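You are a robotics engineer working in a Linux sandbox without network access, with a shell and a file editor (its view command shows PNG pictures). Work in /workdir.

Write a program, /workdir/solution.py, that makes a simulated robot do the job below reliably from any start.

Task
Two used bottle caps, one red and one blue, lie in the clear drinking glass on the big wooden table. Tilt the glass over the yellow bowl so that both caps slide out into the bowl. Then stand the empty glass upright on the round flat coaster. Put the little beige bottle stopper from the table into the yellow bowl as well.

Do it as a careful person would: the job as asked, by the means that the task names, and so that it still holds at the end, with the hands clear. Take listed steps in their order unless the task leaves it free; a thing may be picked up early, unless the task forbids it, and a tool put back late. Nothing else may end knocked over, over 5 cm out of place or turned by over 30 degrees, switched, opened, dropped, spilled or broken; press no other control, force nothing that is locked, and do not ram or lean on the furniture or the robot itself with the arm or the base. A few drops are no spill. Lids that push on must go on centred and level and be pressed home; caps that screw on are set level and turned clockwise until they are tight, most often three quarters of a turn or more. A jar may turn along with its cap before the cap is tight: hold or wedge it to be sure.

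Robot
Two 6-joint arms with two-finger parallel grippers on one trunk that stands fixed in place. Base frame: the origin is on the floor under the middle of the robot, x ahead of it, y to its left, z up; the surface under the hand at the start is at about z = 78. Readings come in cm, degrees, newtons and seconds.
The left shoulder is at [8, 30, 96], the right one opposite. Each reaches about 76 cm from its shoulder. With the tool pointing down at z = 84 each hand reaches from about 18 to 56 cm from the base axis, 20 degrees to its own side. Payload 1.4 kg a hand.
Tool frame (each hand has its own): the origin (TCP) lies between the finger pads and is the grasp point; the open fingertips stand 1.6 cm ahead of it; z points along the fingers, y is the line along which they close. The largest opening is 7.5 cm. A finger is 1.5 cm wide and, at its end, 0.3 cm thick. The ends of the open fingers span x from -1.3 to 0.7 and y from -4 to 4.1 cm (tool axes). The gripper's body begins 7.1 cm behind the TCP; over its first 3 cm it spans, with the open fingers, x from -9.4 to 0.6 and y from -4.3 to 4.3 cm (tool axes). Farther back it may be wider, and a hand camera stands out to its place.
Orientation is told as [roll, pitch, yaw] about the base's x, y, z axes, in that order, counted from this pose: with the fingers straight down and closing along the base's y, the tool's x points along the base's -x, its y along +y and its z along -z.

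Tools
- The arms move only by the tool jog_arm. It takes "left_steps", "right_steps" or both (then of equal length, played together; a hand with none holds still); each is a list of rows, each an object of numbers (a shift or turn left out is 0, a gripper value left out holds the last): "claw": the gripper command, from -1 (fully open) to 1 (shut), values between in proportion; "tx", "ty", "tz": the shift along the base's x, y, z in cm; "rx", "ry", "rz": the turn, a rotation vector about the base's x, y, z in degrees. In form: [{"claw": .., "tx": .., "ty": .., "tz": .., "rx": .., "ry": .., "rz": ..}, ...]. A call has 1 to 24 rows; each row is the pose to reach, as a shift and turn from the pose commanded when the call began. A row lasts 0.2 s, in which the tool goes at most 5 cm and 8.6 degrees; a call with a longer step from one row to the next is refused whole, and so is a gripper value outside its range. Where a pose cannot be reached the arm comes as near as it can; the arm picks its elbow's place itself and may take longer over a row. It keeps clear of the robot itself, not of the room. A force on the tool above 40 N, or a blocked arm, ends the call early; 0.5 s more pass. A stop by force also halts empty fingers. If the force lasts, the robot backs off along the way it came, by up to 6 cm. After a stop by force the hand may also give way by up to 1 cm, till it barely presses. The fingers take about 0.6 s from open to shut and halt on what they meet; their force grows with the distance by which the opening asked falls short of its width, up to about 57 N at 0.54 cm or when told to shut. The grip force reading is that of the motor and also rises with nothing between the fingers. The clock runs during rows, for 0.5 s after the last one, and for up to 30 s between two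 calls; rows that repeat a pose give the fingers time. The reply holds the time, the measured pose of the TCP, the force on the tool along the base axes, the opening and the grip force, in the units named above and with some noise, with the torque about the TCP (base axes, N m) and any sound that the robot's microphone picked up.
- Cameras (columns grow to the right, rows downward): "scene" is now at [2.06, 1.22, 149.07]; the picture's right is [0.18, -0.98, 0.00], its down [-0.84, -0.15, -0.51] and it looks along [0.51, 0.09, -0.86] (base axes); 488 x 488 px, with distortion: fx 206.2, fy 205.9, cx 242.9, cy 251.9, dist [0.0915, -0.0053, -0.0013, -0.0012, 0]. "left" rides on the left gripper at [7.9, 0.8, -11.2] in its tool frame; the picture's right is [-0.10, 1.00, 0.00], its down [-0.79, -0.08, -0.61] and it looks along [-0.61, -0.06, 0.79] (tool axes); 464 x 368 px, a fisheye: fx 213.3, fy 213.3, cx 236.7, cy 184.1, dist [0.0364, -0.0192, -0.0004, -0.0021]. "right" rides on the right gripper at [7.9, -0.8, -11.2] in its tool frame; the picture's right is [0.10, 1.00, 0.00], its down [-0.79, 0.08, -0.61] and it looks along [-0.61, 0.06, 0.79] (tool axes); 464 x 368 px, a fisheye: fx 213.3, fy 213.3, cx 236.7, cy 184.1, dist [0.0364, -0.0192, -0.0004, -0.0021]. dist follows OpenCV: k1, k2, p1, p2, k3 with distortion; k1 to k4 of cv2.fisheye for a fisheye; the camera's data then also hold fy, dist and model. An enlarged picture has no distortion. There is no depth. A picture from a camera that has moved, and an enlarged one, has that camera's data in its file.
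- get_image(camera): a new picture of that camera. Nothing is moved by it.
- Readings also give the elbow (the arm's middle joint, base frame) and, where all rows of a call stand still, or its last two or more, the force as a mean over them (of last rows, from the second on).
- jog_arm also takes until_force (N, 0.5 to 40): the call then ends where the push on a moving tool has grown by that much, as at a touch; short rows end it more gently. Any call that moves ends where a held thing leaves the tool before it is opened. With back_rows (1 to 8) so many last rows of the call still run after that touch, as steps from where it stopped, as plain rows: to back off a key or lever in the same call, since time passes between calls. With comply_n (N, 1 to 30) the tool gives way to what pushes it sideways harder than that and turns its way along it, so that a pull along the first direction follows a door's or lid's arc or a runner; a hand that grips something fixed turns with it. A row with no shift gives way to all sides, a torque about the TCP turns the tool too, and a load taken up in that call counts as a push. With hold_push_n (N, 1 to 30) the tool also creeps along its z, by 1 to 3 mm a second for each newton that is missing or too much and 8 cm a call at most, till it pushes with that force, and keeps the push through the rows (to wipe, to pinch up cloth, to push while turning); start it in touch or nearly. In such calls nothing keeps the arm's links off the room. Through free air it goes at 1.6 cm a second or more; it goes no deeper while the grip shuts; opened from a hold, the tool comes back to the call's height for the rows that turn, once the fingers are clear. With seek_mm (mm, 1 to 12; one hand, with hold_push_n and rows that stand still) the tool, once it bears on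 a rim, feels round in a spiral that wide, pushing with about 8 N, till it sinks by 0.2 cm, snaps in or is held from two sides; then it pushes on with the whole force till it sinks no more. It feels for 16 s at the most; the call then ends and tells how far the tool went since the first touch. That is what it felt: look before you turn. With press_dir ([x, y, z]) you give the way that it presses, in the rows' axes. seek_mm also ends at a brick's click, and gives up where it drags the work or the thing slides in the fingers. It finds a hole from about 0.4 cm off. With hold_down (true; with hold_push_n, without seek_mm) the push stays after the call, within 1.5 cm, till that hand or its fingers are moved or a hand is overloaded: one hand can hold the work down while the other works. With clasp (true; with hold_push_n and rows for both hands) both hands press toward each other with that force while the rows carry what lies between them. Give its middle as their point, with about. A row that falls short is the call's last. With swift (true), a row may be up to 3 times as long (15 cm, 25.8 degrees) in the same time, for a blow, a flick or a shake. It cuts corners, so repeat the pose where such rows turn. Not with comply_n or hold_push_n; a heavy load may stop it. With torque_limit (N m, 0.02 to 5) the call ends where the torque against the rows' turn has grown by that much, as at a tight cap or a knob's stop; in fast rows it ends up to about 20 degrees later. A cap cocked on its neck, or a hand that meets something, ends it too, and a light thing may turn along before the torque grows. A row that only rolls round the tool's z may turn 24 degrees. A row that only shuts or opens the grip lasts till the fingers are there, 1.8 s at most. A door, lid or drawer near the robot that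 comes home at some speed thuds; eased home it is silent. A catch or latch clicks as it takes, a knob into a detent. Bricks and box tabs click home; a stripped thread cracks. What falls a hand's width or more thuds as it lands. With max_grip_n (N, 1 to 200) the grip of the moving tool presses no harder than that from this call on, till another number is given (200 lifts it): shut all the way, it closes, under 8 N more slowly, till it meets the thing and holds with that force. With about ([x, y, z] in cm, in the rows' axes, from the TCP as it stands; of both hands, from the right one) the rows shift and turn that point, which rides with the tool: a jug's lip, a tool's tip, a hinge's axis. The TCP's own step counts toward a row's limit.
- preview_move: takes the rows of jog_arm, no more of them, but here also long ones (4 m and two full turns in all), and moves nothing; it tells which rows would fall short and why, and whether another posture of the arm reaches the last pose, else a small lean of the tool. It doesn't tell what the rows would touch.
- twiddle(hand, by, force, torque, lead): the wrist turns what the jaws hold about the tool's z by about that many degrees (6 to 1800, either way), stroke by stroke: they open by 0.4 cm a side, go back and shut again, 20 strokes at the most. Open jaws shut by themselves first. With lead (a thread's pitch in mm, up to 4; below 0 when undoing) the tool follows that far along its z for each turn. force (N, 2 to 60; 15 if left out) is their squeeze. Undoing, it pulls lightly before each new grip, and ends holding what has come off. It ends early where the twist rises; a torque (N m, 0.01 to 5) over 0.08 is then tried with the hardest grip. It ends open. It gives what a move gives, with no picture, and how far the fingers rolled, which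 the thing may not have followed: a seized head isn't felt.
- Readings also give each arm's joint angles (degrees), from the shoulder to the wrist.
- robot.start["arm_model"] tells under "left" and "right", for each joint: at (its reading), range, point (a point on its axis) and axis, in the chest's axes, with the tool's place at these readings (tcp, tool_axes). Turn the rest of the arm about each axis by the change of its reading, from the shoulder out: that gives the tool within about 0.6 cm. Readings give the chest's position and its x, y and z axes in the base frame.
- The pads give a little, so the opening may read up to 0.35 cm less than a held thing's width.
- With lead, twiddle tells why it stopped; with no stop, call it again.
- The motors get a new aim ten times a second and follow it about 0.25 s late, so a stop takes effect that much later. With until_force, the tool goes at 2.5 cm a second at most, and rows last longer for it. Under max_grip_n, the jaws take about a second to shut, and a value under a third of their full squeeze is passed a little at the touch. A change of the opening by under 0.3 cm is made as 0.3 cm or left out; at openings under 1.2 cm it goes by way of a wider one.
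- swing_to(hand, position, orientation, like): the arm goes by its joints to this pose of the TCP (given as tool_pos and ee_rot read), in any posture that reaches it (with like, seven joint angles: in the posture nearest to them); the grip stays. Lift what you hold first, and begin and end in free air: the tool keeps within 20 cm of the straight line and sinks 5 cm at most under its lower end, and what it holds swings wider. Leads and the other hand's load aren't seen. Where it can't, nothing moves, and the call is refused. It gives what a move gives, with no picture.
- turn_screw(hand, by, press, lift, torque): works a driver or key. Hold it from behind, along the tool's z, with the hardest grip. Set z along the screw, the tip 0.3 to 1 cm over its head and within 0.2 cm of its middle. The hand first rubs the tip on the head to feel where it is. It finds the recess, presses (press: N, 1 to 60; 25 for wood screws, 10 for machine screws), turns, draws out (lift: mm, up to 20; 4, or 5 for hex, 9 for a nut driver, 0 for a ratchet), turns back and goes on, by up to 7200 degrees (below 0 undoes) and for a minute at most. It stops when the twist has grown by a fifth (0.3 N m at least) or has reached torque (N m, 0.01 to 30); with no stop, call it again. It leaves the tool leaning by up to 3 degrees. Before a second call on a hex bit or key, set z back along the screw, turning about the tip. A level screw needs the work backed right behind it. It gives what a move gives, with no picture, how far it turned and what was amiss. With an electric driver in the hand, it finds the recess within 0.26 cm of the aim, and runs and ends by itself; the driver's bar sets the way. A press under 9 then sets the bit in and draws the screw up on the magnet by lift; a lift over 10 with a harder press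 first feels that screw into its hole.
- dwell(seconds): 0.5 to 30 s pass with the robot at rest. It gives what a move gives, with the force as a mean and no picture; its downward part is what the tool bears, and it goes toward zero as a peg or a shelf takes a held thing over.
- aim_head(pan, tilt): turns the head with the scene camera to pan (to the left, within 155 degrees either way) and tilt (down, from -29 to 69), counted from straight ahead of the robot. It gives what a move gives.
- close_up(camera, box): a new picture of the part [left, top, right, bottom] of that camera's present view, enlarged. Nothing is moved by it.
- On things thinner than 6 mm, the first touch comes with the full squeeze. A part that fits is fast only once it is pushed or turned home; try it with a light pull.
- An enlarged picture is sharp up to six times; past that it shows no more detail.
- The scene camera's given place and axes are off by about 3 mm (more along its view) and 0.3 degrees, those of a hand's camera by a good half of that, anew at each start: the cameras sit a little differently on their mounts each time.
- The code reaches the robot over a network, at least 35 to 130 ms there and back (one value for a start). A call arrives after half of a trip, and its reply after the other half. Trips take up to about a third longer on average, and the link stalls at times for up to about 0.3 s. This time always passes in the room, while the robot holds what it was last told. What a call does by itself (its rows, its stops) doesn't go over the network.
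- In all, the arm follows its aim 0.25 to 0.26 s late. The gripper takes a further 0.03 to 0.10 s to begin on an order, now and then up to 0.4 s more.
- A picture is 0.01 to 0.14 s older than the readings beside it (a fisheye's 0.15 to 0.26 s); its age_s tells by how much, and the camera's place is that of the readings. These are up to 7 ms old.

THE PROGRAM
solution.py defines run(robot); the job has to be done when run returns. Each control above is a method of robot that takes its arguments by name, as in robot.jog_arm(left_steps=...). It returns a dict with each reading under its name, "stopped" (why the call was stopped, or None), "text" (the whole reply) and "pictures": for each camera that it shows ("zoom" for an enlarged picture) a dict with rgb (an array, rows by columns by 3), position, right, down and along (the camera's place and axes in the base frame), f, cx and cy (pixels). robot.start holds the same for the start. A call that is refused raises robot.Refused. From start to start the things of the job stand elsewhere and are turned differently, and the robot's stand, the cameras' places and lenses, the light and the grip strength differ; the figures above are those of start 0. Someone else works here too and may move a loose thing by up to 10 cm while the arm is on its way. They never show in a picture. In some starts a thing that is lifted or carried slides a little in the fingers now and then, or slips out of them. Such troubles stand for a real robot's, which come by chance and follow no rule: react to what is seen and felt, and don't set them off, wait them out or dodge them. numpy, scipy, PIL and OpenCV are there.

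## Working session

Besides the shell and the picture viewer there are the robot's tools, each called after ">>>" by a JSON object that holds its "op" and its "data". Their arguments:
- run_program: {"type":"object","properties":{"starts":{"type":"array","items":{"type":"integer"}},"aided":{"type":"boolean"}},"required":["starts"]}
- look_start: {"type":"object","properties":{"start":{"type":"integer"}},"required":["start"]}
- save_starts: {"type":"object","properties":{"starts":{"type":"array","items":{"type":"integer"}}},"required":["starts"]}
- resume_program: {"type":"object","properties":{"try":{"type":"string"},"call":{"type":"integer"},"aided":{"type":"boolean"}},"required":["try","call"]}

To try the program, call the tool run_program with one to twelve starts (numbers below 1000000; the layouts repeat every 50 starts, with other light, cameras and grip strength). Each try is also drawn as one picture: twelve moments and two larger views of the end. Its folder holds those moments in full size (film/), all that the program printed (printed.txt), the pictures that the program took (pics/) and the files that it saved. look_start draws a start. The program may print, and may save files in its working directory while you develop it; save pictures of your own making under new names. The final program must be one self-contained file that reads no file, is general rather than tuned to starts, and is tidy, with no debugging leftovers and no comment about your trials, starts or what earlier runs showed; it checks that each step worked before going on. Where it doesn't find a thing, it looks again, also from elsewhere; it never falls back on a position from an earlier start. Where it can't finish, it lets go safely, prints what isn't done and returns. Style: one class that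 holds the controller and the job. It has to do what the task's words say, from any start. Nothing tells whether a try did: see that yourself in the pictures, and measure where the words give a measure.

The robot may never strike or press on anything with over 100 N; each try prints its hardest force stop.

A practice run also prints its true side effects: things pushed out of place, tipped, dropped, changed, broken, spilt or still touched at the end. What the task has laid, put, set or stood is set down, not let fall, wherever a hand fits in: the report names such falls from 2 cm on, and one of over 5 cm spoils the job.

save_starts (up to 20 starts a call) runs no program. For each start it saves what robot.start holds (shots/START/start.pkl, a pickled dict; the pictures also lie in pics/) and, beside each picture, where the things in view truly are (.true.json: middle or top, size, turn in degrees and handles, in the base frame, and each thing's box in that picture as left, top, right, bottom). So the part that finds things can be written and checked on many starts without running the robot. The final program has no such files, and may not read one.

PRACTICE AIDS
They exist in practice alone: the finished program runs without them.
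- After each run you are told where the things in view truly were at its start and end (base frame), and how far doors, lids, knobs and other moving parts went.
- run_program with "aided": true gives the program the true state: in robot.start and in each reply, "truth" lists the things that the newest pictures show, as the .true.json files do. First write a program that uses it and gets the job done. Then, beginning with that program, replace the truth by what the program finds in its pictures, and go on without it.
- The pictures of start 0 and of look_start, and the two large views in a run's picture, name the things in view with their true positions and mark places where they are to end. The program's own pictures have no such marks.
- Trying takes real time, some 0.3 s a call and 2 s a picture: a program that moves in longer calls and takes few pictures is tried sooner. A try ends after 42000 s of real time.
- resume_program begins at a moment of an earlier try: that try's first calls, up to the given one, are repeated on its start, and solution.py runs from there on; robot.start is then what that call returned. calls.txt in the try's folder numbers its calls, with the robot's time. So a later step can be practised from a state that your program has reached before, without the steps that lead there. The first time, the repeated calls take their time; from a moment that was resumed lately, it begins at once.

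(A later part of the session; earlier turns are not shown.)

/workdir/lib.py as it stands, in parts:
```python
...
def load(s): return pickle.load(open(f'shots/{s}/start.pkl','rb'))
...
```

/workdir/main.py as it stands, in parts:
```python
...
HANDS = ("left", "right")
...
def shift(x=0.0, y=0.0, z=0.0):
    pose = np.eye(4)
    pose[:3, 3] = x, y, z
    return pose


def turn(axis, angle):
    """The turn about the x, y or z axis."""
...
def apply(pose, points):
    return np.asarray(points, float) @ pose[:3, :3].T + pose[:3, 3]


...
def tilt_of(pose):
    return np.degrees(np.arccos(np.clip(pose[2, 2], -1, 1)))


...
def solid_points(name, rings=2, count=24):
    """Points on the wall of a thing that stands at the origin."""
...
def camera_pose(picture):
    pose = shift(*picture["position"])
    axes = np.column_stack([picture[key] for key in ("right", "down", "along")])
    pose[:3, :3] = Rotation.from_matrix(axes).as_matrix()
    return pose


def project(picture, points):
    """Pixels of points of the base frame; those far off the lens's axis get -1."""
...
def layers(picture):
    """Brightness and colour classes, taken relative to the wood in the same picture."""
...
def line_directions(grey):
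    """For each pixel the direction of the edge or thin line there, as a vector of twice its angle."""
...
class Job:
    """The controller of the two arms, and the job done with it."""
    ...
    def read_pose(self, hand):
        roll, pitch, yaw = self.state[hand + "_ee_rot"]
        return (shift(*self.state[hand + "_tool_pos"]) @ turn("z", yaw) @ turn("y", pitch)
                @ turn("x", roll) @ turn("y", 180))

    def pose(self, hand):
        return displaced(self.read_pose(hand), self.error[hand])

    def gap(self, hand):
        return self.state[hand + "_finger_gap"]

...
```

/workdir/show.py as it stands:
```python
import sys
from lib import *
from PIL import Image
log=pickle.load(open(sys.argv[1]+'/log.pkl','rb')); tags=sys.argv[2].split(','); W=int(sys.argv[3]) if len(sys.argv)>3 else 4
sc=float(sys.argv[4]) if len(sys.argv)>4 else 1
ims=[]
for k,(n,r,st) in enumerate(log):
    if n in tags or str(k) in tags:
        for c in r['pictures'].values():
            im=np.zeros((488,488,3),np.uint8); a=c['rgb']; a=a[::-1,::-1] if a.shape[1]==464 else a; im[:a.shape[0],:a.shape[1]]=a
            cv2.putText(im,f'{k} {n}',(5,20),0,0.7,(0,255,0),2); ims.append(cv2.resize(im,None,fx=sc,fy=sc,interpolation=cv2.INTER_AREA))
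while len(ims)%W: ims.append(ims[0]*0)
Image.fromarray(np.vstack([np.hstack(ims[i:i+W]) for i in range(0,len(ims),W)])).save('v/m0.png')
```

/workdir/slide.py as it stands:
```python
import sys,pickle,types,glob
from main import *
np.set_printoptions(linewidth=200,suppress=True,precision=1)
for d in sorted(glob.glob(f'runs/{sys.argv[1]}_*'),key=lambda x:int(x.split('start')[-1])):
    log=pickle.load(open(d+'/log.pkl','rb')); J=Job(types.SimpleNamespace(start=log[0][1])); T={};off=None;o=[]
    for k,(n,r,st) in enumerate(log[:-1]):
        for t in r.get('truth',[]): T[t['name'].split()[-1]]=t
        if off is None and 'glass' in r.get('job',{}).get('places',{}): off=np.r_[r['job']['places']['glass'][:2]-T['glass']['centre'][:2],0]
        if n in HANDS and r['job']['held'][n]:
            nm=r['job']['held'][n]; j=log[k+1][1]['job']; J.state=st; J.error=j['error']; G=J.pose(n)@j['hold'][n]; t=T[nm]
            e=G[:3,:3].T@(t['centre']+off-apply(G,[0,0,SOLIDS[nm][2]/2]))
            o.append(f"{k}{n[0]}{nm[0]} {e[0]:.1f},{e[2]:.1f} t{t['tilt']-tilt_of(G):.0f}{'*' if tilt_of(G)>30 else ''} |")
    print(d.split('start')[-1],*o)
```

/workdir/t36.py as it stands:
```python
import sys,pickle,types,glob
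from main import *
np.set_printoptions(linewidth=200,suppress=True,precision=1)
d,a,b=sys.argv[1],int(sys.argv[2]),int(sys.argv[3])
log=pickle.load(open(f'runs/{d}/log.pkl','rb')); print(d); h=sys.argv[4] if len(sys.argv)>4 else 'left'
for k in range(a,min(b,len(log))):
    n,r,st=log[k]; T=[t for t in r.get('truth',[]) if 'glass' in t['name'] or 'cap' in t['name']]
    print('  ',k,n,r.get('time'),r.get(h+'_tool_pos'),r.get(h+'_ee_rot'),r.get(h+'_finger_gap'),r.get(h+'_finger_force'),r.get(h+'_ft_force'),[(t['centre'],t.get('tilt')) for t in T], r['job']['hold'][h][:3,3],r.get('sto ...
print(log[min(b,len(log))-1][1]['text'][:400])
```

```bash
cd /workdir && for n in 010 011 013; do python slide.py $n; done 2>&1 | cut -c1-220 | head -90
```

```text
15 28lg -0.2,0.1 t-1* | 30lg -0.2,0.0 t-2* | 37lg 0.1,-0.3 t-2* | 39lg -0.1,0.1 t1 | 41lg -0.2,0.1 t3 | 78rg -0.1,0.2 t-1 | 80rg -0.1,0.1 t0 | 116lc 0.3,0.1 t0 | 118lc 0.3,0.1 t-1 |
16 25lg -0.7,-1.4 t5* | 27lg -0.7,-1.5 t5* | 34lg -0.7,-1.4 t6* | 36lg -0.5,-1.2 t2 | 38lg -0.4,-1.2 t6 | 74rg 0.1,0.1 t-0 | 76rg 0.2,0.1 t-0 | 110lc 0.2,-0.1 t0 | 112lc 0.1,-0.1 t0 |
17 26lg -0.1,0.1 t0* | 28lg -0.1,0.1 t0* | 35lg -0.1,0.2 t1* | 37lg 0.0,0.2 t-1 | 39lg -0.0,0.1 t1 | 77rg 0.4,0.2 t2 | 79rg 0.5,0.2 t3 | 316lc -0.1,-0.0 t-0 | 318lc -0.0,-0.0 t-0 |
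18 25lg -0.0,-0.1 t-1* | 27lg -0.1,-0.1 t-0* | 34lg -0.0,-0.1 t-1* | 36lg -0.1,-0.1 t1 | 38lg -0.2,0.0 t1 | 70lc 0.0,0.1 t0 | 72lc 0.0,0.1 t-0 |
19 27lg -0.0,0.0 t-0* | 29lg -0.0,-0.2 t-1* | 36lg 0.0,0.1 t-4* | 38lg 0.3,0.4 t-0 | 40lg 0.3,0.3 t4 | 80lc 0.5,0.2 t0 | 82lc 0.4,0.1 t-0 |
20 27lg -0.1,-2.7 t3* | 29lg -0.1,-2.8 t2* | 36lg 0.0,-2.6 t0* | 38lg 0.0,-2.6 t1 | 40lg 0.0,-2.6 t1 | 77rg -0.0,0.2 t0 | 79rg 0.1,0.1 t-0 | 138lc 0.2,0.2 t0 | 140lc 0.1,0.1 t0 |
21 26lg -0.1,-0.0 t-0* | 28lg -0.1,-0.0 t-0* | 35lg -0.1,0.0 t0* | 37lg -0.0,-0.0 t0 | 39lg 0.0,0.1 t-0 | 125lc 0.0,0.0 t0 | 127lc -0.1,0.0 t0 |
22 25lg -0.0,0.1 t-0* | 27lg 0.1,0.2 t-1* | 34lg -0.0,0.0 t0* | 36lg -0.1,-0.0 t-0 | 38lg -0.0,0.0 t1 | 71lc 0.2,0.0 t0 | 73lc 0.2,0.1 t1 |
23 24lg 0.0,0.0 t-0* | 26lg -0.0,0.1 t0* | 33lg 0.0,0.1 t0* | 35lg -0.0,0.0 t0 | 37lg -0.1,0.1 t1 | 69lc 0.2,-0.0 t-0 | 71lc 0.1,-0.1 t-0 |
24 25lg -0.8,-3.9 t-0* | 27lg -0.7,-4.0 t0* | 34lg -0.6,-3.9 t-4* | 36lg -0.5,-3.7 t3 | 39lg -0.4,-3.7 t3 | 121rc 0.3,0.1 t-1 | 123rc 0.3,0.0 t-0 |
25 25lg -0.1,-0.1 t0* | 27lg -0.2,-0.1 t-0* | 34lg -0.1,0.0 t-0* | 36lg -0.1,0.1 t-1 | 38lg -0.1,0.1 t1 | 80rg 0.1,-0.0 t-0 | 82rg 0.1,-0.1 t-0 | 114lc 0.1,0.0 t-0 | 116lc 0.0,0.0 t-0 |
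26 25lg -0.3,-0.2 t-0* | 27lg -0.2,-0.3 t-1* | 34lg -0.2,-0.1 t-1* | 36lg 0.0,0.2 t-0 | 38lg 0.1,0.1 t2 | 71lc 0.2,0.3 t-1 | 73lc 0.2,0.1 t-0 |
27 25lg 0.2,0.1 t-1* | 27lg 0.2,0.1 t-1* | 34lg 0.3,0.2 t-1* | 36lg -0.1,0.1 t-1 | 38lg -0.0,0.1 t2 | 79lc 0.1,-0.0 t0 | 81lc 0.4,-0.1 t1 |
28 25lg -0.0,-0.1 t-0* | 27lg -0.0,-0.1 t-0* | 34lg 0.1,-0.1 t0* | 36lg -0.0,0.0 t1 | 38lg -0.1,0.0 t1 | 70lc 0.3,-0.1 t0 | 72lc 0.1,-0.0 t-0 |
29 26lg 0.0,0.2 t1* | 28lg 0.0,0.1 t0* | 35lg 0.1,0.2 t1* | 37lg -0.0,0.2 t1 | 39lg -0.0,0.2 t1 | 75rg -0.0,0.1 t0 | 77rg -0.0,0.1 t1 | 108lc 0.3,0.0 t-0 | 110lc 0.2,-0.1 t0 |
50 25lg 0.0,-0.0 t-1* | 27lg -0.0,-0.1 t-0* | 34lg -0.0,0.0 t-1* | 36lg 0.1,0.1 t-1 | 38lg 0.1,0.2 t1 | 75rg -0.1,0.1 t-1 | 77rg 0.0,0.1 t1 | 110lc 0.1,-0.0 t1 | 112lc 0.1,-0.0 t-0 |
51 25lg 0.1,0.0 t-0* | 27lg 0.1,0.1 t-1* | 34lg 0.1,0.1 t-0* | 36lg 0.2,0.1 t0 | 38lg 0.2,0.2 t1 | 74lc 0.1,-0.0 t0 | 76lc 0.1,-0.0 t-0 |
52 25lg -0.2,0.1 t-0* | 27lg -0.1,0.1 t0* | 34lg -0.1,0.2 t-0* | 36lg -0.1,0.1 t-1 | 38lg 0.1,0.2 t-0 | 75rg 0.2,0.1 t0 | 77rg 0.3,0.1 t1 | 110lc -0.2,0.1 t0 | 112lc -0.2,-0.0 t1 |
57 26lg -0.0,0.0 t0* | 28lg -0.0,0.0 t0* | 35lg -0.1,0.0 t0* | 37lg 0.1,-0.0 t0 | 39lg -0.1,0.0 t-0 | 77rg 0.1,0.1 t1 | 79rg 0.1,0.1 t1 | 111lc 0.2,0.0 t0 | 113lc 0.1,0.1 t0 |
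61 29lg -0.2,0.1 t1* | 31lg -0.2,0.1 t0* | 38lg -0.1,0.2 t-1* | 40lg -0.2,0.4 t0 | 42lg -0.1,0.3 t2 | 80rg -0.1,-0.1 t-0 | 82rg -0.1,-0.2 t1 | 114lc 0.2,0.1 t-0 | 116lc 0.2,0.1 t0 |
67 26lg 0.8,-1.0 t-11* | 28lg 0.7,-0.9 t-12* | 35lg 0.8,-1.0 t-12* | 37lg 0.9,-1.0 t11 | 39lg 0.9,-0.9 t14 | 73rg 0.2,0.1 t1 | 75rg 0.2,0.1 t2 | 107lc 0.0,-0.2 t-0 | 109lc -0.1,-0.2 t0 |
70 26lg -0.0,-0.0 t-0* | 28lg -0.1,-0.1 t0* | 35lg -0.1,-0.1 t0* | 37lg -0.0,0.1 t-1 | 39lg -0.1,0.0 t-1 | 86rg 0.2,0.0 t1 | 88rg 0.2,0.0 t-0 | 119lc 0.2,0.0 t0 | 121lc 0.1,0.0 t0 |
71 25lg -0.1,-0.0 t0* | 27lg -0.1,-0.2 t0* | 34lg -0.1,-0.1 t-0* | 36lg -0.0,0.0 t-0 | 38lg 0.0,0.0 t-0 | 70lc 0.1,0.0 t0 | 72lc 0.1,-0.0 t0 |
74 26lg -0.2,-0.2 t-0* | 29lg -0.3,-0.2 t-1* | 36lg -0.3,-0.0 t-1* | 38lg 0.1,0.2 t2 | 40lg 0.1,0.2 t2 | 75lc -0.1,0.1 t-0 | 77lc -0.1,-0.0 t-1 |
16 23lg -0.1,0.1 t1 | 26lg 0.0,0.0 t0 | 28lg 0.1,0.2 t0 | 66rg 0.1,0.1 t2 | 69rg 0.1,0.1 t2 | 71rg 0.1,0.1 t2 |
20 24lg 0.1,0.2 t-0 | 27lg 0.0,0.2 t1 | 29lg 0.1,0.2 t2 | 65rg 0.1,0.1 t2 | 68rg 0.0,0.1 t2 | 70rg 0.0,0.2 t2 |
24 23lg -0.0,0.1 t1 | 26lg 0.1,0.1 t2 | 28lg 0.1,0.1 t2 | 63rg -0.5,-1.6 t9 | 66rg -0.5,-1.7 t8 | 68rg -0.4,-1.7 t8 |
102 23lg -0.5,-1.1 t7 | 26lg -0.6,-1.1 t6 | 28lg -0.5,-1.2 t7 | 62rg 0.1,0.1 t0 | 65rg -0.0,0.1 t1 | 67rg 0.1,0.1 t1 |
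104 24lg 0.1,0.0 t1 | 27lg 0.1,0.1 t0 | 29lg -0.2,0.2 t2 | 63rg 0.0,0.0 t-1 | 66rg 0.1,0.0 t0 | 68rg 0.3,0.0 t3 |
105 23lg 0.0,0.0 t1 | 26lg 0.1,0.1 t-0 | 28lg -0.0,0.1 t1 | 65rg 0.1,0.0 t-0 | 68rg 0.0,-0.0 t-0 | 70rg 0.0,0.0 t1 |
106 23lg 0.1,-0.1 t-0 | 26lg 0.1,0.0 t0 | 28lg 0.0,0.1 t-0 | 63rg -0.1,0.1 t-1 | 66rg -0.2,0.1 t-0 | 68rg -0.1,0.1 t-0 |
108 24lg 0.0,0.1 t1 | 27lg 0.1,0.1 t-0 | 29lg 0.2,0.1 t1 | 65rg 0.1,0.1 t0 | 68rg 0.0,0.0 t-0 | 70rg 0.1,-0.0 t-0 |
109 26lg -0.2,-3.2 t6 | 29lg -0.3,-3.2 t6 | 31lg -0.1,-3.2 t4 | 65rg 0.2,-1.5 t3 | 68rg 0.2,-1.5 t3 | 70rg 0.0,-1.5 t2 |
110 23lg 0.2,-0.1 t-0 | 26lg 0.2,-0.0 t-0 | 28lg 0.1,0.1 t-0 | 63rg -0.1,-0.0 t-0 | 66rg 0.1,0.1 t1 | 68rg -0.0,0.1 t-0 |
111 26lg -0.1,0.2 t-0 | 29lg -0.2,0.2 t-0 | 31lg -0.2,0.1 t-0 | 66rg 0.1,0.1 t1 | 69rg 0.1,0.2 t1 | 71rg 0.1,0.1 t1 |
113 24lg 0.1,0.2 t-0 |
```

```bash
cd /workdir && python t36.py 013_start113 20 28 | cut -c1-330; cat scen_lift.py; cat runs/013_start113/trace.txt | sed -n 1,40p | cut -c1-200
```

```text
013_start113
   20 left None None None None None None [([51.0, 0.0, 82.7], 0)] [0. 0. 0.] None
   21 jog_arm 27.1 [51.05, 0.34, 82.03] [1.8, -54.9, -0.9] 7.5 0.0 [-4.1, 2.8, 1.4] [([51.0, 0.0, 82.7], 0)] [0. 0. 0.] None
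   22 jog_arm 28.6 [51.06, 0.31, 82.03] [1.9, -54.8, -1.1] 6.32 36.0 [-3.1, 2.0, 0.7] [([51.0, 0.0, 82.7], 0)] [0. 0. 0.] None
   23 jog_arm 31.0 [51.29, 0.36, 90.81] [1.5, -54.8, -0.8] 6.32 35.4 [1.4, -1.3, -3.5] [([51.2, -0.1, 91.3], 0)] [3.6 0.  2.6] None
   24 left None None None None None None [([51.2, -0.1, 91.3], 0)] [3.6 0.  2.6] None
   25 close_up None None None None None None [([51.2, -0.1, 91.3], 0)] [3.6 0.  2.6] None
   26 jog_arm 33.5 [52.05, 2.42, 93.7] [-0.7, -53.0, -14.1] 3.52 0.0 [0.0, -0.1, -0.7] [([48.0, 9.5, 80.9], 85)] [3.6 0.  2.6] stopped in row 5 (left hand): the held thing left the tool; the commanded pose is now the measured one
time: 33.5
left_tool_pos: [52.05, 2.42, 93.7]
left_ee_rot: [-0.7, -53.0, -14.1]
left_ft_force: [0.0, -0.1, -0.7]
left_torque: [0.02, 0.02, 0.0]
left_finger_gap: 3.52
left_finger_force: 0.0
left_joint angles: [34.7, 26.5, 0.0, 95.3, 6.9, 105.7, 12.7]
left_elbow: [17.3, 22.19, 119.58]
right_tool_pos: [37.37, -52.21, 117.97]
right_ee_rot: [0.0, -50.5, -35.5]
right_ft_force: [0.9, -0.3, 1.2]
right_tor

_take=Job.take
def _t(self,name,goal):
    h=_take(self,name,goal)
    if name=='glass':
        self.sight(h); self.close_up(apply(self.pose(h)@self.hold[h],[0,0,7]),10)
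    return h
Job.take=_t
def _run(self):
    self.survey(); self.emptied=True
    h=self.take('glass','bowl'); self.set_aside(h); self.survey(); h=self.take('glass','coaster'); self.set_aside(h)
Job.run=_run
0 >> survey
1    truth ribbed glass [51.0, 0.0, 82.7] 0
1    truth enamel bowl [57.5, 31.1, 81.1] 0
1    truth cork coaster [43.8, -32.0, 78.3] 0
1    truth cork [43.8, 0.1, 79.9] 0
7    survey -> None {glass:[49.68, -0.11, 78.0],bowl:[56.02, 30.49, 78.0],coaster:[42.66, -31.75, 78.0],cork:[42.66, 0.01, 78.0]}set(){}
7 >> take glass bowl
7 >> approach left glass glass fn (above,before,close) 7.50
10    sight left -> pic True [-1.46, -0.4, 0.23, -1.35, -2.01, 1.12] gap 7.5
11    look left glass -> ([49.61, -0.13, 78.0],None) 
13    sight left -> pic True [-1.55, -0.5, 0.35, -1.29, -2.11, 0.91] gap 7.5
14    look left glass -> ([49.65, -0.14, 78.0],None) 
16    sight left -> pic True [-1.55, -0.5, 0.37, -1.14, -2.07, 0.94] gap 7.5
17    look left glass -> ([49.6, -0.16, 78.0],None) 
20    sight left -> pic True [-1.69, -0.5, 0.46, -1.08, -2.11, 0.87] gap 7.5
21    align left P[49.18, -0.17, 82.47] 0.25 -> None [0.18, 0.01, 0.01, -0.09, -0.0, 0.05]
23    truth ribbed glass [51.2, -0.1, 91.3] 0
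24    sight left -> pic True [-1.74, -0.55, 0.17, -0.94, -1.86, 0.87] gap 6.32
25 >> set_aside left
25 >> put left None fn
25 >> approach left glass None fn (above,over)
26 !! jog_arm stopped in row 5 (left hand): the held thing left the tool; the commanded pose is now the measured one []
26    truth ribbed glass [48.0, 9.5, 80.9] 85
Traceback (most recent call last):
  File "solution.py", line 1250, in run
    try: job.run()
         ~~~~~~~^^
  File "solution.py", line 1198, in _run
    h=self.take('glass','bowl'); self.set_aside(h); self.survey(); h=self.take('glass','coaster'); self.set_aside(h)
                                 ~~~~~~~~~~~~~~^^^
  File "solution.py", line 1235, in w
    r=fn(*a,**k)
  File "solution.py", line 1011, in set_aside
    if self.put(hand, None, lambda: self.plan(hand, name, spot, [self.hold[hand]])):
       ~~~~~~~~^^^^^^^^^^^^^^^^^^^^^^^^^^^^^^^^^^^^^^^^^^^^^^^^^^^^^^^^^^^^^^^^^^^^
  File "solution.py", line 1235, in w
    r=fn(*a,**k)
  File "solution.py", line 977, in put
    pose = self.approach(hand, name, target, planner, ("above", "over"))
  File "solution.py", line 1235, in w
```

```bash
cd /workdir && python show.py runs/013_start113 20,24,$(python - <<'EOF'
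import pickle
log=pickle.load(open('runs/013_start113/log.pkl','rb'))
print(','.join([str(k) for k,(n,r,st) in enumerate(log) if k>26 and n in('close_up','left','right')][:6]))
EOF
) 4 0.8
```

```text
(no output)
```

View /workdir/v/m0.png

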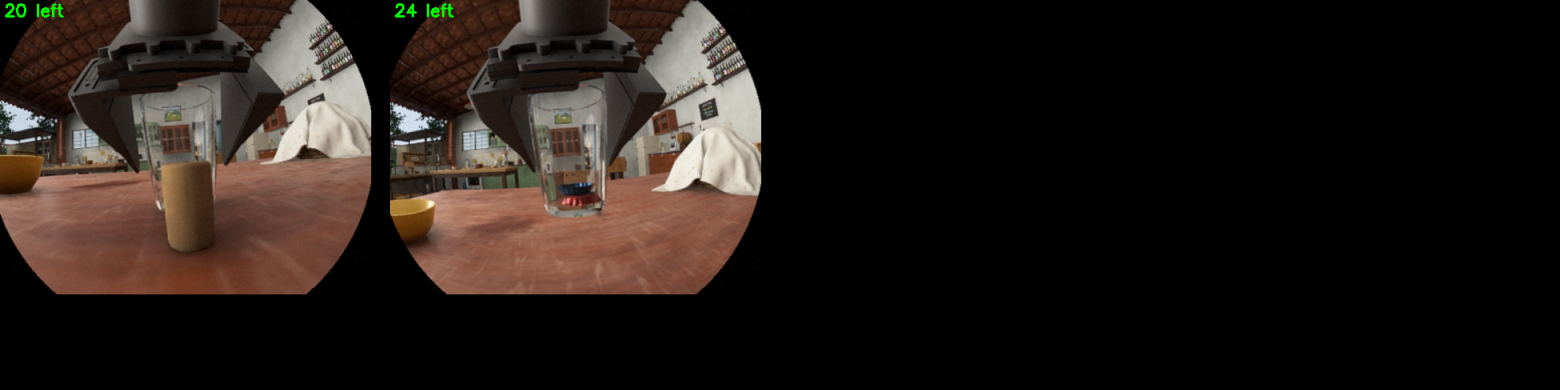

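```bash
cd /workdir && cat > t40.py <<'EOF'
"""dataset of held-glass pictures: tool-frame camera pose, nominal hold, true slide"""
import sys,pickle,types,glob
from main import *
data=[]
for run in sys.argv[1:]:
  for d in sorted(glob.glob(f'runs/{run}_*'),key=lambda x:int(x.split('start')[-1])):
    log=pickle.load(open(d+'/log.pkl','rb')); J=Job(types.SimpleNamespace(start=log[0][1])); T={};off=None; last={}
    for k,(n,r,st) in enumerate(log[:-1]):
        for t in r.get('truth',[]): T[t['name'].split()[-1]]=t
        if off is None and 'glass' in r.get('job',{}).get('places',{}): off=np.r_[r['job']['places']['glass'][:2]-T['glass']['centre'][:2],0]
        if n in HANDS and r['job']['held'][n]=='glass':
            j=log[k+1][1]['job']; J.state=st; J.error=j['error']; G=J.pose(n)@j['hold'][n]; t=T['glass']
            e=G[:3,:3].T@(t['centre']+off-apply(G,[0,0,4.65]))
            p=dict(r['pictures'][n]); p['pose']=np.linalg.inv(J.read_pose(n))@camera_pose(p)
            data.append(dict(tag=f"{d[5:]}:{k}",pic=p,hold=j['hold'][n],e=e,dt=t['tilt']-tilt_of(G),tilt=tilt_of(G),gap=J.gap(n),tool=J.pose(n)))
pickle.dump(data,open('held.pkl','wb')); print(len(data))
EOF
python t40.py 010 011 013 && cat > t41.py <<'EOF'
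import pickle,sys
from main import *
from PIL import Image
data=pickle.load(open('held.pkl','rb'))
want=sys.argv[1].split(',')
ims=[]
for D in data:
    if not any(D['tag'].endswith(w) for w in want): continue
    im=D['pic']['rgb'][::-1,::-1][70:330,130:330].copy(); im=cv2.resize(im,None,fx=1.6,fy=1.6,interpolation=cv2.INTER_CUBIC)
    px=project(D['pic'],apply(D['hold'],solid_points('glass',2,24)+[D['e'][0],0,D['e'][2]]))
    for u,v in px: cv2.circle(im,(int((463-u-130+.5)*1.6),int((367-v-70+.5)*1.6)),1,(0,255,0),-1)
    cv2.putText(im,D['tag'][9:]+' %.1f %.0f'%(D['e'][2],D['dt']),(5,20),0,0.6,(0,255,0),2); ims.append(im)
while len(ims)%5: ims.append(ims[0]*0)
Image.fromarray(np.vstack([np.hstack(ims[i:i+5]) for i in range(0,len(ims),5)])).save('v/m0.png')
EOF
python t41.py 010_start20:27,010_start20:38,010_start24:25,010_start24:36,start67:26,start67:37,start109:26,start109:65,013_start104:24,start50:25
```

```text
211
```

View /workdir/v/m0.png

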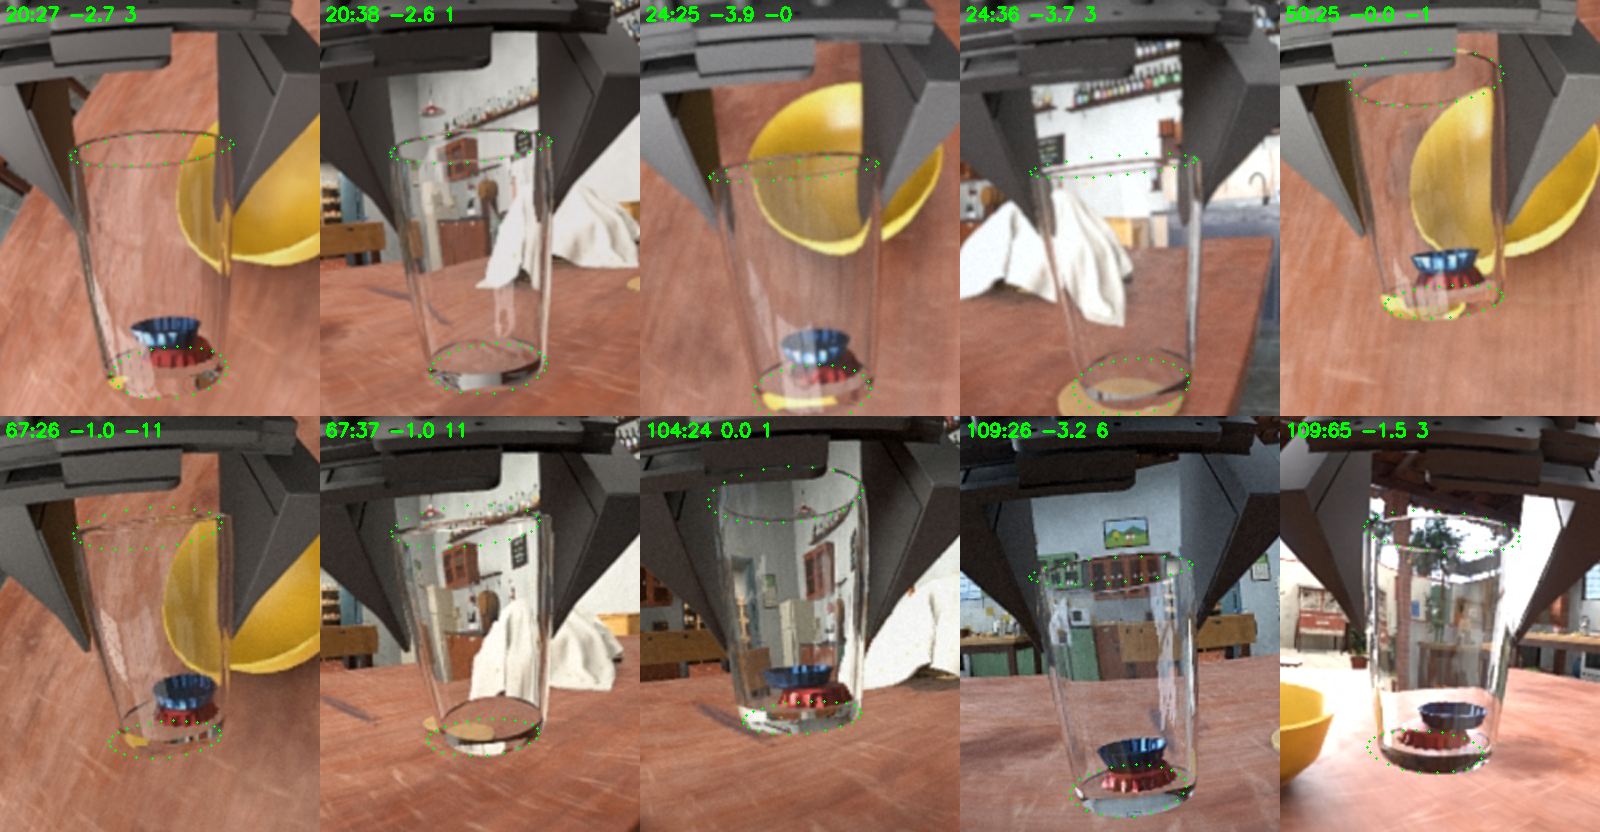

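```bash
cd /workdir && cat > t42.py <<'EOF'
import pickle,sys,time
from main import *
np.set_printoptions(linewidth=200,suppress=True,precision=2)
data=pickle.load(open('held.pkl','rb'))
def agree(pic,field,strokes):
    px=project(pic,strokes).astype(np.float32).reshape(-1,1,2,2)
    seen=np.concatenate([cv2.remap(field,px[i:i+30000,:,0].copy(),None,cv2.INTER_LINEAR) for i in range(0,len(px),30000)])[:,0]
    d=px[:,0,1]-px[:,0,0]; a=2*np.arctan2(d[:,1],d[:,0])
    return (seen[:,0]*np.cos(a)+seen[:,1]*np.sin(a)).reshape(strokes.shape[:-2])
if __name__=='__main__':
  R={}
  for D in data:
    if abs(D['dt'])>2 or abs(D['e']).max()>0.3: continue
    p=D['pic']; p.update(layers(p)); F=line_directions(p['grey'])
    G=D['hold']@shift(D['e'][0],0,D['e'][2])
    eye=apply(np.linalg.inv(G),p['pose'][:3,3]); G=G@turn('z',np.degrees(np.arctan2(-eye[1],-eye[0])))
    for nm,r,z0 in(('foot',2.45,0),('rim',3.27,9.3)):
        for half,hn in((np.pi,'near'),(0,'far')):
            a=half+np.linspace(-1.0,1.0,12)
            S=np.array([[[[r*np.cos(b+e),r*np.sin(b+e),z0+dz] for e in(0,.03)] for b in a] for dz in np.arange(-.6,1.25,.1)])
            R.setdefault((nm,hn),[]).append(agree(p,F,apply(G,S)).mean(1))
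    for z in(0.8,2,3.5,5,6.5,8):
        rr=np.interp(z,[0.5,4.2,9.3],[2.5,2.93,3.25])
        S=np.array([[[[-.22*(rr+o),s*.975*(rr+o+.09*e),z+e] for e in(0,.1)] for s in(-1,1)] for o in np.arange(-.6,.65,.1)])
        R.setdefault(('wall',z),[]).append(agree(p,F,apply(G,S)).mean(1))
  print(np.arange(-.6,1.25,.1))
  for k,v in R.items(): print(k,len(v),np.mean(v,0))
EOF
python t42.py
```

```text
[-0.6 -0.5 -0.4 -0.3 -0.2 -0.1 -0.   0.1  0.2  0.3  0.4  0.5  0.6  0.7  0.8  0.9  1.   1.1  1.2]
('foot', 'near') 156 [ 0.19  0.2   0.23  0.32  0.47  0.54  0.51  0.44  0.35  0.28  0.25  0.25  0.3   0.38  0.4   0.29  0.06 -0.1  -0.13]
('foot', 'far') 156 [ 0.24  0.23  0.23  0.21  0.16  0.07 -0.02 -0.05 -0.01  0.12  0.24  0.3   0.27  0.16  0.   -0.14 -0.23 -0.28 -0.29]
('rim', 'near') 156 [0.19 0.24 0.28 0.33 0.39 0.41 0.4  0.37 0.31 0.25 0.19 0.18 0.21 0.28 0.35 0.42 0.48 0.53 0.55]
('rim', 'far') 156 [-0.13 -0.1  -0.03  0.08  0.26  0.43  0.54  0.58  0.56  0.49  0.36  0.2   0.07 -0.   -0.03 -0.04 -0.02  0.    0.03]
('wall', 0.8) 156 [-0.2  -0.08  0.11  0.3   0.46  0.53  0.54  0.51  0.37  0.08 -0.15 -0.23 -0.25]
('wall', 2) 156 [ 0.53  0.61  0.68  0.73  0.76  0.78  0.74  0.62  0.37  0.01 -0.21 -0.28 -0.31]
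('wall', 3.5) 156 [0.7  0.75 0.74 0.7  0.71 0.72 0.77 0.77 0.74 0.64 0.52 0.44 0.36]
('wall', 5) 156 [0.74 0.81 0.84 0.85 0.88 0.86 0.86 0.85 0.79 0.69 0.58 0.55 0.57]
('wall', 6.5) 156 [0.67 0.75 0.81 0.83 0.82 0.84 0.86 0.86 0.82 0.71 0.53 0.35 0.27]
('wall', 8) 156 [0.53 0.63 0.73 0.79 0.79 0.78 0.8  0.83 0.82 0.73 0.53 0.33 0.23]
```

```bash
cd /workdir && cat > fitg.py <<'EOF'
from main import *
import os
W=eval(os.environ.get('W','(1,1,1,0.5)'))
@functools.lru_cache(maxsize=None)
def glass_lines2():
    def wall(side, out, z):
        radius = np.interp(z, [0.5, 4.2, 9.3], [2.5, 2.93, 3.25]) + out
        return -0.15 * radius, side * radius, z
    def ring(radius, z, angle):
        return radius * np.cos(angle), radius * np.sin(angle), z
    strokes = [(wall(side, out, z), wall(side, out, z + 0.1), W[0]*weight / 24)
               for side in (-1, 1) for z in np.linspace(0.6, 8.8, 12)
               for out, weight in ((-0.25, 0.5), (0.0, 0.5), (0.4, -1.0))]
    strokes += [(ring(radius, z + up, angle), ring(radius, z + up, angle + 0.03), w * weight / 16)
                for radius, z, half, w in ((3.22, 9.35, 0,W[1]), (3.22, 9.35, np.pi,W[1]), (2.4, 0.62, 0,W[2]), (2.4, 0.7, np.pi,W[3]), (2.45, -0.08, np.pi,W[2]))
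                for angle in half + np.linspace(-1.2, 1.2, 8)
                for up, weight in ((-0.4, -0.5), (0.0, 1.0), (0.4, -0.5))]
    w=np.array([stroke[2] for stroke in strokes])
    return np.array([stroke[:2] for stroke in strokes]), w/w[w>0].sum()

def glass_scores(picture, poses):
    strokes, weights = glass_lines2()
    field, scores = line_directions(picture["grey"]), []
    for part in np.array_split(poses, len(poses) // 500 + 1):
        ray = np.einsum("nji,nj->ni", part[:, :3, :3], part[:, :3, 3] - picture["pose"][:3, 3])
        axes = part[:, :3, :3] @ Rotation.from_rotvec(np.outer(np.arctan2(ray[:, 1], ray[:, 0]), [0, 0, 1])).as_matrix()
        points = strokes @ axes.transpose(0, 2, 1)[:, None] + part[:, None, None, :3, 3]
        pixels = project(picture, points).astype(np.float32)
        seen = cv2.remap(field, pixels[:, :, 0].copy(), None, cv2.INTER_LINEAR)
        angle = 2 * np.arctan2(*(pixels[:, :, 1] - pixels[:, :, 0]).T[::-1]).T
        scores += list((seen[..., 0] * np.cos(angle) + seen[..., 1] * np.sin(angle)) @ weights)
    return np.array(scores)
EOF
cat > t43.py <<'EOF'
import pickle,sys,time
from fitg import *
from multiprocessing import Pool
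np.set_printoptions(linewidth=200,suppress=True,precision=2)
data=pickle.load(open('held.pkl','rb'))
P=np.array(list(itertools.product(np.arange(-1.5,1.6,.5),(-.2,0,.2),np.arange(-5,1.1,.2),np.arange(-20,21,5.))))
M=np.array([shift(x,y,z+4.65)@turn('y',a)@shift(z=-4.65) for x,y,z,a in P])
def one(D):
    p=dict(D['pic']); p.update(layers(p)); t=time.time()
    s=glass_scores(p,D['hold']@M); t=time.time()-t
    s2=s-0.01*abs(P[:,0])-0.001*abs(P[:,3])-0.003*abs(P[:,2])
    k=s2.argmax(); far=abs(P[:,2]-P[k,2])>1.0
    G=D['tool']@D['hold']
    return P[k],s[k],s[far].max(),tilt_of(G@M[k])-tilt_of(G),t
if __name__=='__main__':
    cv2.setNumThreads(1)
    with Pool() as pool: R=pool.map(one,data)
    E=np.array([[r[0][0]-D['e'][0],r[0][2]-D['e'][2],r[3]-D['dt']] for r,D in zip(R,data)])
    print('mean',E.mean(0),'sd',E.std(0),'max',abs(E).max(0),'time',R[0][4])
    S=np.array([[r[1],r[1]-r[2]] for r in R]); print(np.percentile(S,[0,2,10,50,90],axis=0).T)
    if len(sys.argv)>1:
      for r,D,e in zip(R,data,E):
        if abs(e[1])>.5 or abs(e[0])>.9 or abs(e[2])>8 or abs(D['dt'])>8: print(D['tag'],r[0],'%.2f %.2f'%r[1:3],'true',D['e'],'%.0f'%D['dt'],e)
EOF
nproc; python t43.py v
```

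```text
2
mean [-0.16 -0.    0.97] sd [0.39 0.33 3.93] max [ 1.62  1.83 18.83] time 0.4146718978881836
[[0.3  0.31 0.34 0.41 0.48]
 [0.   0.01 0.03 0.09 0.16]]
010_start15:28 [ -1.5   0.2   0.6 -15. ] 0.35 0.31 true [-0.19 -0.23  0.07] -1 [ -1.31   0.53 -11.21]
010_start15:37 [-1.   0.2  0.2  5. ] 0.41 0.28 true [ 0.08  0.28 -0.25] -2 [-1.08  0.45  6.1 ]
010_start15:41 [ -1.    0.    0.6 -10. ] 0.43 0.36 true [-0.18 -0.01  0.1 ] 3 [-0.82  0.5   7.01]
010_start15:78 [ -0.5   0.   -0.6 -10. ] 0.42 0.36 true [-0.1   0.04  0.15] -1 [-0.4  -0.75  9.03]
010_start25:27 [  0.   -0.2   0.  -20. ] 0.37 0.33 true [-0.16 -0.11 -0.07] -0 [  0.16   0.07 -16.86]
010_start25:80 [ -0.5   0.   -0.6 -10. ] 0.49 0.40 true [ 0.05  0.01 -0.01] -0 [-0.55 -0.59  8.3 ]
010_start26:38 [  0.    0.    0.2 -20. ] 0.34 0.29 true [ 0.15 -0.05  0.1 ] 2 [-0.15  0.1  18.2 ]
011_start28:25 [  0.   -0.2  -0.4 -10. ] 0.37 0.33 true [-0.04 -0.33 -0.08] -0 [ 0.04 -0.32 -9.02]
011_start28:36 [-1.   0.   0.4  5. ] 0.40 0.37 true [-0.04  0.06  0.04] 1 [-0.96  0.36  4.03]
011_start29:37 [-0.5  0.  -0.4 -5. ] 0.41 0.30 true [-0.01 -0.01  0.22] 1 [-0.49 -0.62  4.31]
011_start29:77 [ -0.5   0.    0.  -20. ] 0.41 0.30 true [-0.04  0.04  0.08] 1 [-0.46 -0.08 18.83]
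011_start50:36 [-1.   0.   0.4  5. ] 0.34 0.32 true [0.08 0.09 0.06] -1 [-1.08  0.34  5.21]
011_start50:38 [-0.5  0.  -0.4 -5. ] 0.39 0.32 true [0.11 0.07 0.16] 1 [-0.61 -0.56  3.78]
011_start51:27 [-1.   0.  -0.2  0. ] 0.39 0.34 true [ 0.12 -0.13  0.09] -1 [-1.12 -0.29  0.58]
011_start51:36 [  0.    0.   -0.6 -10. ] 0.32 0.28 true [ 0.18 -0.05  0.09] 0 [-0.18 -0.69  6.5 ]
011_start61:82 [-1.   0.2  0.2  5. ] 0.45 0.30 true [-0.09  0.25 -0.17] 1 [-0.91  0.37  4.28]
011_start67:26 [ -0.5  -0.2   0.2 -20. ] 0.38 0.35 true [ 0.79 -0.59 -1.04] -11 [-1.29  1.24 -1.98]
011_start67:28 [  0.   -0.2  -1.2 -15. ] 0.32 0.29 true [ 0.7  -0.57 -0.86] -12 [-0.7  -0.34  0.91]
011_start67:35 [ -0.5  -0.2   0.2 -15. ] 0.41 0.37 true [ 0.76 -0.45 -0.96] -12 [-1.26  1.16  1.3 ]
011_start67:37 [ -0.5  -0.2   0.  -20. ] 0.36 0.35 true [ 0.87 -0.38 -0.97] 11 [-1.37  0.97  5.89]
011_start67:39 [ 0.  -0.2 -0.6 -5. ] 0.32 0.32 true [ 0.87 -0.31 -0.89] 14 [-0.87  0.29 -8.9 ]
011_start74:26 [-0.5  0.   0.4  0. ] 0.32 0.24 true [-0.24  0.01 -0.17] -0 [-0.26  0.57  0.35]
011_start74:29 [-0.5  0.   0.4  5. ] 0.31 0.24 true [-0.27 -0.02 -0.22] -1 [-0.23  0.62  5.55]
013_start20:68 [-1.  -0.2  0.4  5. ] 0.37 0.30 true [ 0.05 -0.09  0.14] 2 [-1.05  0.26  3.28]
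013_start24:23 [ -0.5   0.    0.  -15. ] 0.36 0.29 true [-0.04 -0.07  0.07] 1 [-0.46 -0.07 13.94]
013_start24:26 [-1.5  0.2  0.6  0. ] 0.35 0.27 true [0.12 0.06 0.11] 2 [-1.62  0.49 -1.76]
013_start24:63 [-0.5  0.  -1.8  5. ] 0.51 0.44 true [-0.46  0.11 -1.58] 9 [-0.04 -0.22 -3.69]
013_start102:26 [ 0.  -0.2 -0.6 15. ] 0.31 0.29 true [-0.65 -0.52 -1.09] 6 [0.65 0.49 8.67]
013_start102:28 [-1.5  0.  -3.   5. ] 0.35 0.33 true [-0.53 -0.44 -1.17] 7 [-0.97 -1.83 -1.9 ]
013_start105:26 [ -1.    0.    0.4 -10. ] 0.38 0.30 true [ 0.06 -0.07  0.07] -0 [-1.06  0.33  9.99]
013_start106:23 [ -0.5   0.   -0.4 -10. ] 0.37 0.36 true [ 0.13 -0.02 -0.08] -0 [-0.63 -0.32  9.79]
013_start109:26 [-0.5 -0.2 -2.2  0. ] 0.52 0.48 true [-0.18 -0.22 -3.24] 6 [-0.32  1.04 -5.63]
013_start109:29 [ 0.  -0.2 -3.4 15. ] 0.48 0.38 true [-0.28 -0.18 -3.25] 6 [ 0.28 -0.15  9.03]
013_start109:65 [ 1.  -0.2 -2.4 20. ] 0.40 0.36 true [ 0.18 -0.19 -1.53] 3 [ 0.82 -0.87 17.3 ]
013_start110:23 [ 0.  -0.2  1.  -5. ] 0.36 0.35 true [ 0.16 -0.01 -0.08] -0 [-0.16  1.08  4.85]
013_start110:28 [ 0.  -0.2  1.  -5. ] 0.45 0.37 true [0.05 0.02 0.06] -0 [-0.05  0.94  4.8 ]
013_start110:68 [-0.5 -0.2  1.  -5. ] 0.41 0.38 true [-0.01 -0.24  0.05] -0 [-0.49  0.95  5.09]
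```

```bash
cd /workdir && cat > t44.py <<'EOF'
import pickle,sys,time
from fitg import *
from multiprocessing import Pool
np.set_printoptions(linewidth=200,suppress=True,precision=2)
data=pickle.load(open('held.pkl','rb'))
ax=[np.arange(-5,1.1,.125),np.arange(-1,1.1,.5),(-.4,-.2,0,.2,.4),np.arange(-15,16,5.)]
P=np.array(list(itertools.product(*ax)))
M=np.array([shift(x,y,z+4.65)@turn('y',a)@shift(z=-4.65) for z,x,y,a in P])
def one(D):
    p=dict(D['pic']); p.update(layers(p))
    return glass_scores(p,D['hold']@M).reshape([len(a) for a in ax]).astype(np.float16)
if __name__=='__main__':
    cv2.setNumThreads(1)
    with Pool() as pool: R=np.array(pool.map(one,data),np.float32)
    np.save('sc.npy',R)
    T=np.array([D['e'][2] for D in data])
    def rep(n,S):
        e=ax[0][S.reshape(len(S),len(ax[0]),-1).max(2).argmax(1)]-T
        print(n,'sd %.2f'%e.std(),np.sort(abs(e))[-6:])
    rep('all',R); rep('x=0',R[:,:,2]); rep('x=0,a=0',R[:,:,2,:,3]); rep('a=0',R[...,3]); rep('z only',R[:,:,2,2,3])
    for px,pa in((.03,.002),(.05,.003),(.08,.002)):
        rep(f'pen {px} {pa}',R-px*abs(ax[1])[:,None,None]-pa*abs(ax[3]))
EOF
python t44.py; W='(0.5,1,1,1)' python t44.py
```

```text
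all sd 0.31 [0.9  0.94 1.12 1.21 1.29 1.35]
x=0 sd 0.31 [0.93 0.94 1.08 1.14 1.85 2.1 ]
x=0,a=0 sd 0.29 [0.74 0.79 0.87 0.92 1.88 2.3 ]
a=0 sd 0.34 [1.04 1.07 1.12 1.12 1.67 2.88]
z only sd 0.32 [0.87 0.92 0.93 1.72 1.88 2.14]
pen 0.03 0.002 sd 0.28 [0.93 0.94 1.12 1.21 1.29 1.35]
pen 0.05 0.003 sd 0.23 [0.65 0.72 0.94 0.97 1.12 1.21]
pen 0.08 0.002 sd 0.26 [0.65 0.72 0.93 0.94 1.08 2.1 ]
all sd 0.42 [1.12 1.17 1.22 1.35 1.39 2.64]
x=0 sd 0.55 [1.03 1.07 1.08 1.14 4.6  4.77]
x=0,a=0 sd 0.44 [0.87 0.92 0.98 1.14 2.1  4.89]
a=0 sd 0.33 [1.03 1.04 1.07 1.12 1.12 2.88]
z only sd 0.43 [1.14 1.72 2.04 2.14 2.75 2.85]
pen 0.03 0.002 sd 0.55 [1.12 1.17 1.22 1.35 4.6  4.77]
pen 0.05 0.003 sd 0.54 [1.12 1.17 1.22 1.35 4.6  4.77]
pen 0.08 0.002 sd 0.53 [1.03 1.08 1.17 1.22 4.6  4.77]
```

```bash
cd /workdir && cat > t45.py <<'EOF'
import sys,pickle,glob
from main import *
from PIL import Image
out=[];ims=[]
for d in sorted(glob.glob('runs/014_*')):
    log=pickle.load(open(d+'/log.pkl','rb')); T={};off=None; pics=[]
    for k,(n,r,st) in enumerate(log):
        for t in r.get('truth',[]):
            if 'glass' in t['name']: T=t
        if off is None and 'glass' in r.get('job',{}).get('places',{}): off=np.r_[r['job']['places']['glass'][:2]-T['centre'][:2],0]
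        if n=='close_up' and T['tilt']>45: pics.append(r['pictures']['zoom'])
    pics=[dict(p,pose=camera_pose(p)) for p in pics[:3]]
    c=T['centre']+off; print(d,T)
    out.append(dict(tag=d,pics=pics,c=c,T=T,start=log[0][1],places=log[-1][1]['job']['places']))
    px=[project(p,c) for p in pics]; k=int(np.argmin([abs(q-244).max() for q in px]))
    ims.append(cv2.resize(cv2.getRectSubPix(pics[k]['rgb'],(130,130),tuple(map(float,px[k]))),(260,260),interpolation=cv2.INTER_CUBIC))
pickle.dump(out,open('lying.pkl','wb'))
Image.fromarray(np.vstack([np.hstack(ims[i:i+6]) for i in range(0,len(ims),6)])).save('v/m0.png')
EOF
python t45.py | cut -c1-210
```

```text
runs/014_start150 {'name': 'ribbed glass', 'centre': [49.3, 8.2, 80.9], 'size': [6.8, 6.8, 9.3], 'yaw': 31.0, 'tilt': 87, 'foot_top_z': [76.1, 85.6]}
runs/014_start151 {'name': 'ribbed glass', 'centre': [43.4, -3.8, 80.9], 'size': [6.8, 6.8, 9.3], 'yaw': 121.0, 'tilt': 85, 'foot_top_z': [76.5, 85.3]}
runs/014_start152 {'name': 'ribbed glass', 'centre': [44.2, 0.5, 80.9], 'size': [6.8, 6.8, 9.3], 'yaw': 61.0, 'tilt': 87, 'foot_top_z': [76.1, 85.6]}
runs/014_start153 {'name': 'ribbed glass', 'centre': [48.5, -7.0, 80.9], 'size': [6.8, 6.8, 9.3], 'yaw': 153.0, 'tilt': 87, 'foot_top_z': [76.1, 85.6]}
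runs/014_start154 {'name': 'ribbed glass', 'centre': [48.7, 5.1, 80.9], 'size': [6.8, 6.8, 9.3], 'yaw': 44.0, 'tilt': 87, 'foot_top_z': [76.1, 85.6]}
runs/014_start155 {'name': 'ribbed glass', 'centre': [52.9, 10.0, 80.9], 'size': [6.8, 6.8, 9.3], 'yaw': 169.0, 'tilt': 87, 'foot_top_z': [76.1, 85.6]}
runs/014_start156 {'name': 'ribbed glass', 'centre': [47.4, 12.3, 80.9], 'size': [6.8, 6.8, 9.3], 'yaw': 38.0, 'tilt': 87, 'foot_top_z': [76.1, 85.6]}
runs/014_start158 {'name': 'ribbed glass', 'centre': [54.4, 5.3, 80.9], 'size': [6.8, 6.8, 9.3], 'yaw': -3.0, 'tilt': 87, 'foot_top_z': [76.1, 85.6]}
runs/014_start160 {'name': 'ribbed glass', 'centre': [43.3, 9.1, 80.9], 'size': [6.8, 6.8, 9.3], 'yaw': 50.0, 'tilt': 87, 'foot_top_z': [76.1, 85.6]}
runs/014_start162 {'name': 'ribbed glass', 'centre': [54.9, -9.7, 80.9], 'size': [6.8, 6.8, 9.3], 'yaw': 161.0, 'tilt': 87, 'foot_top_z': [76.1, 85.6]}
runs/014_start163 {'name': 'ribbed glass', 'centre': [43.5, 1.3, 80.9], 'size': [6.8, 6.8, 9.3], 'yaw': 73.0, 'tilt': 87, 'foot_top_z': [76.1, 85.6]}
runs/014_start164 {'name': 'ribbed glass', 'centre': [50.4, 14.3, 80.9], 'size': [6.8, 6.8, 9.3], 'yaw': 57.0, 'tilt': 87, 'foot_top_z': [76.1, 85.6]}
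```

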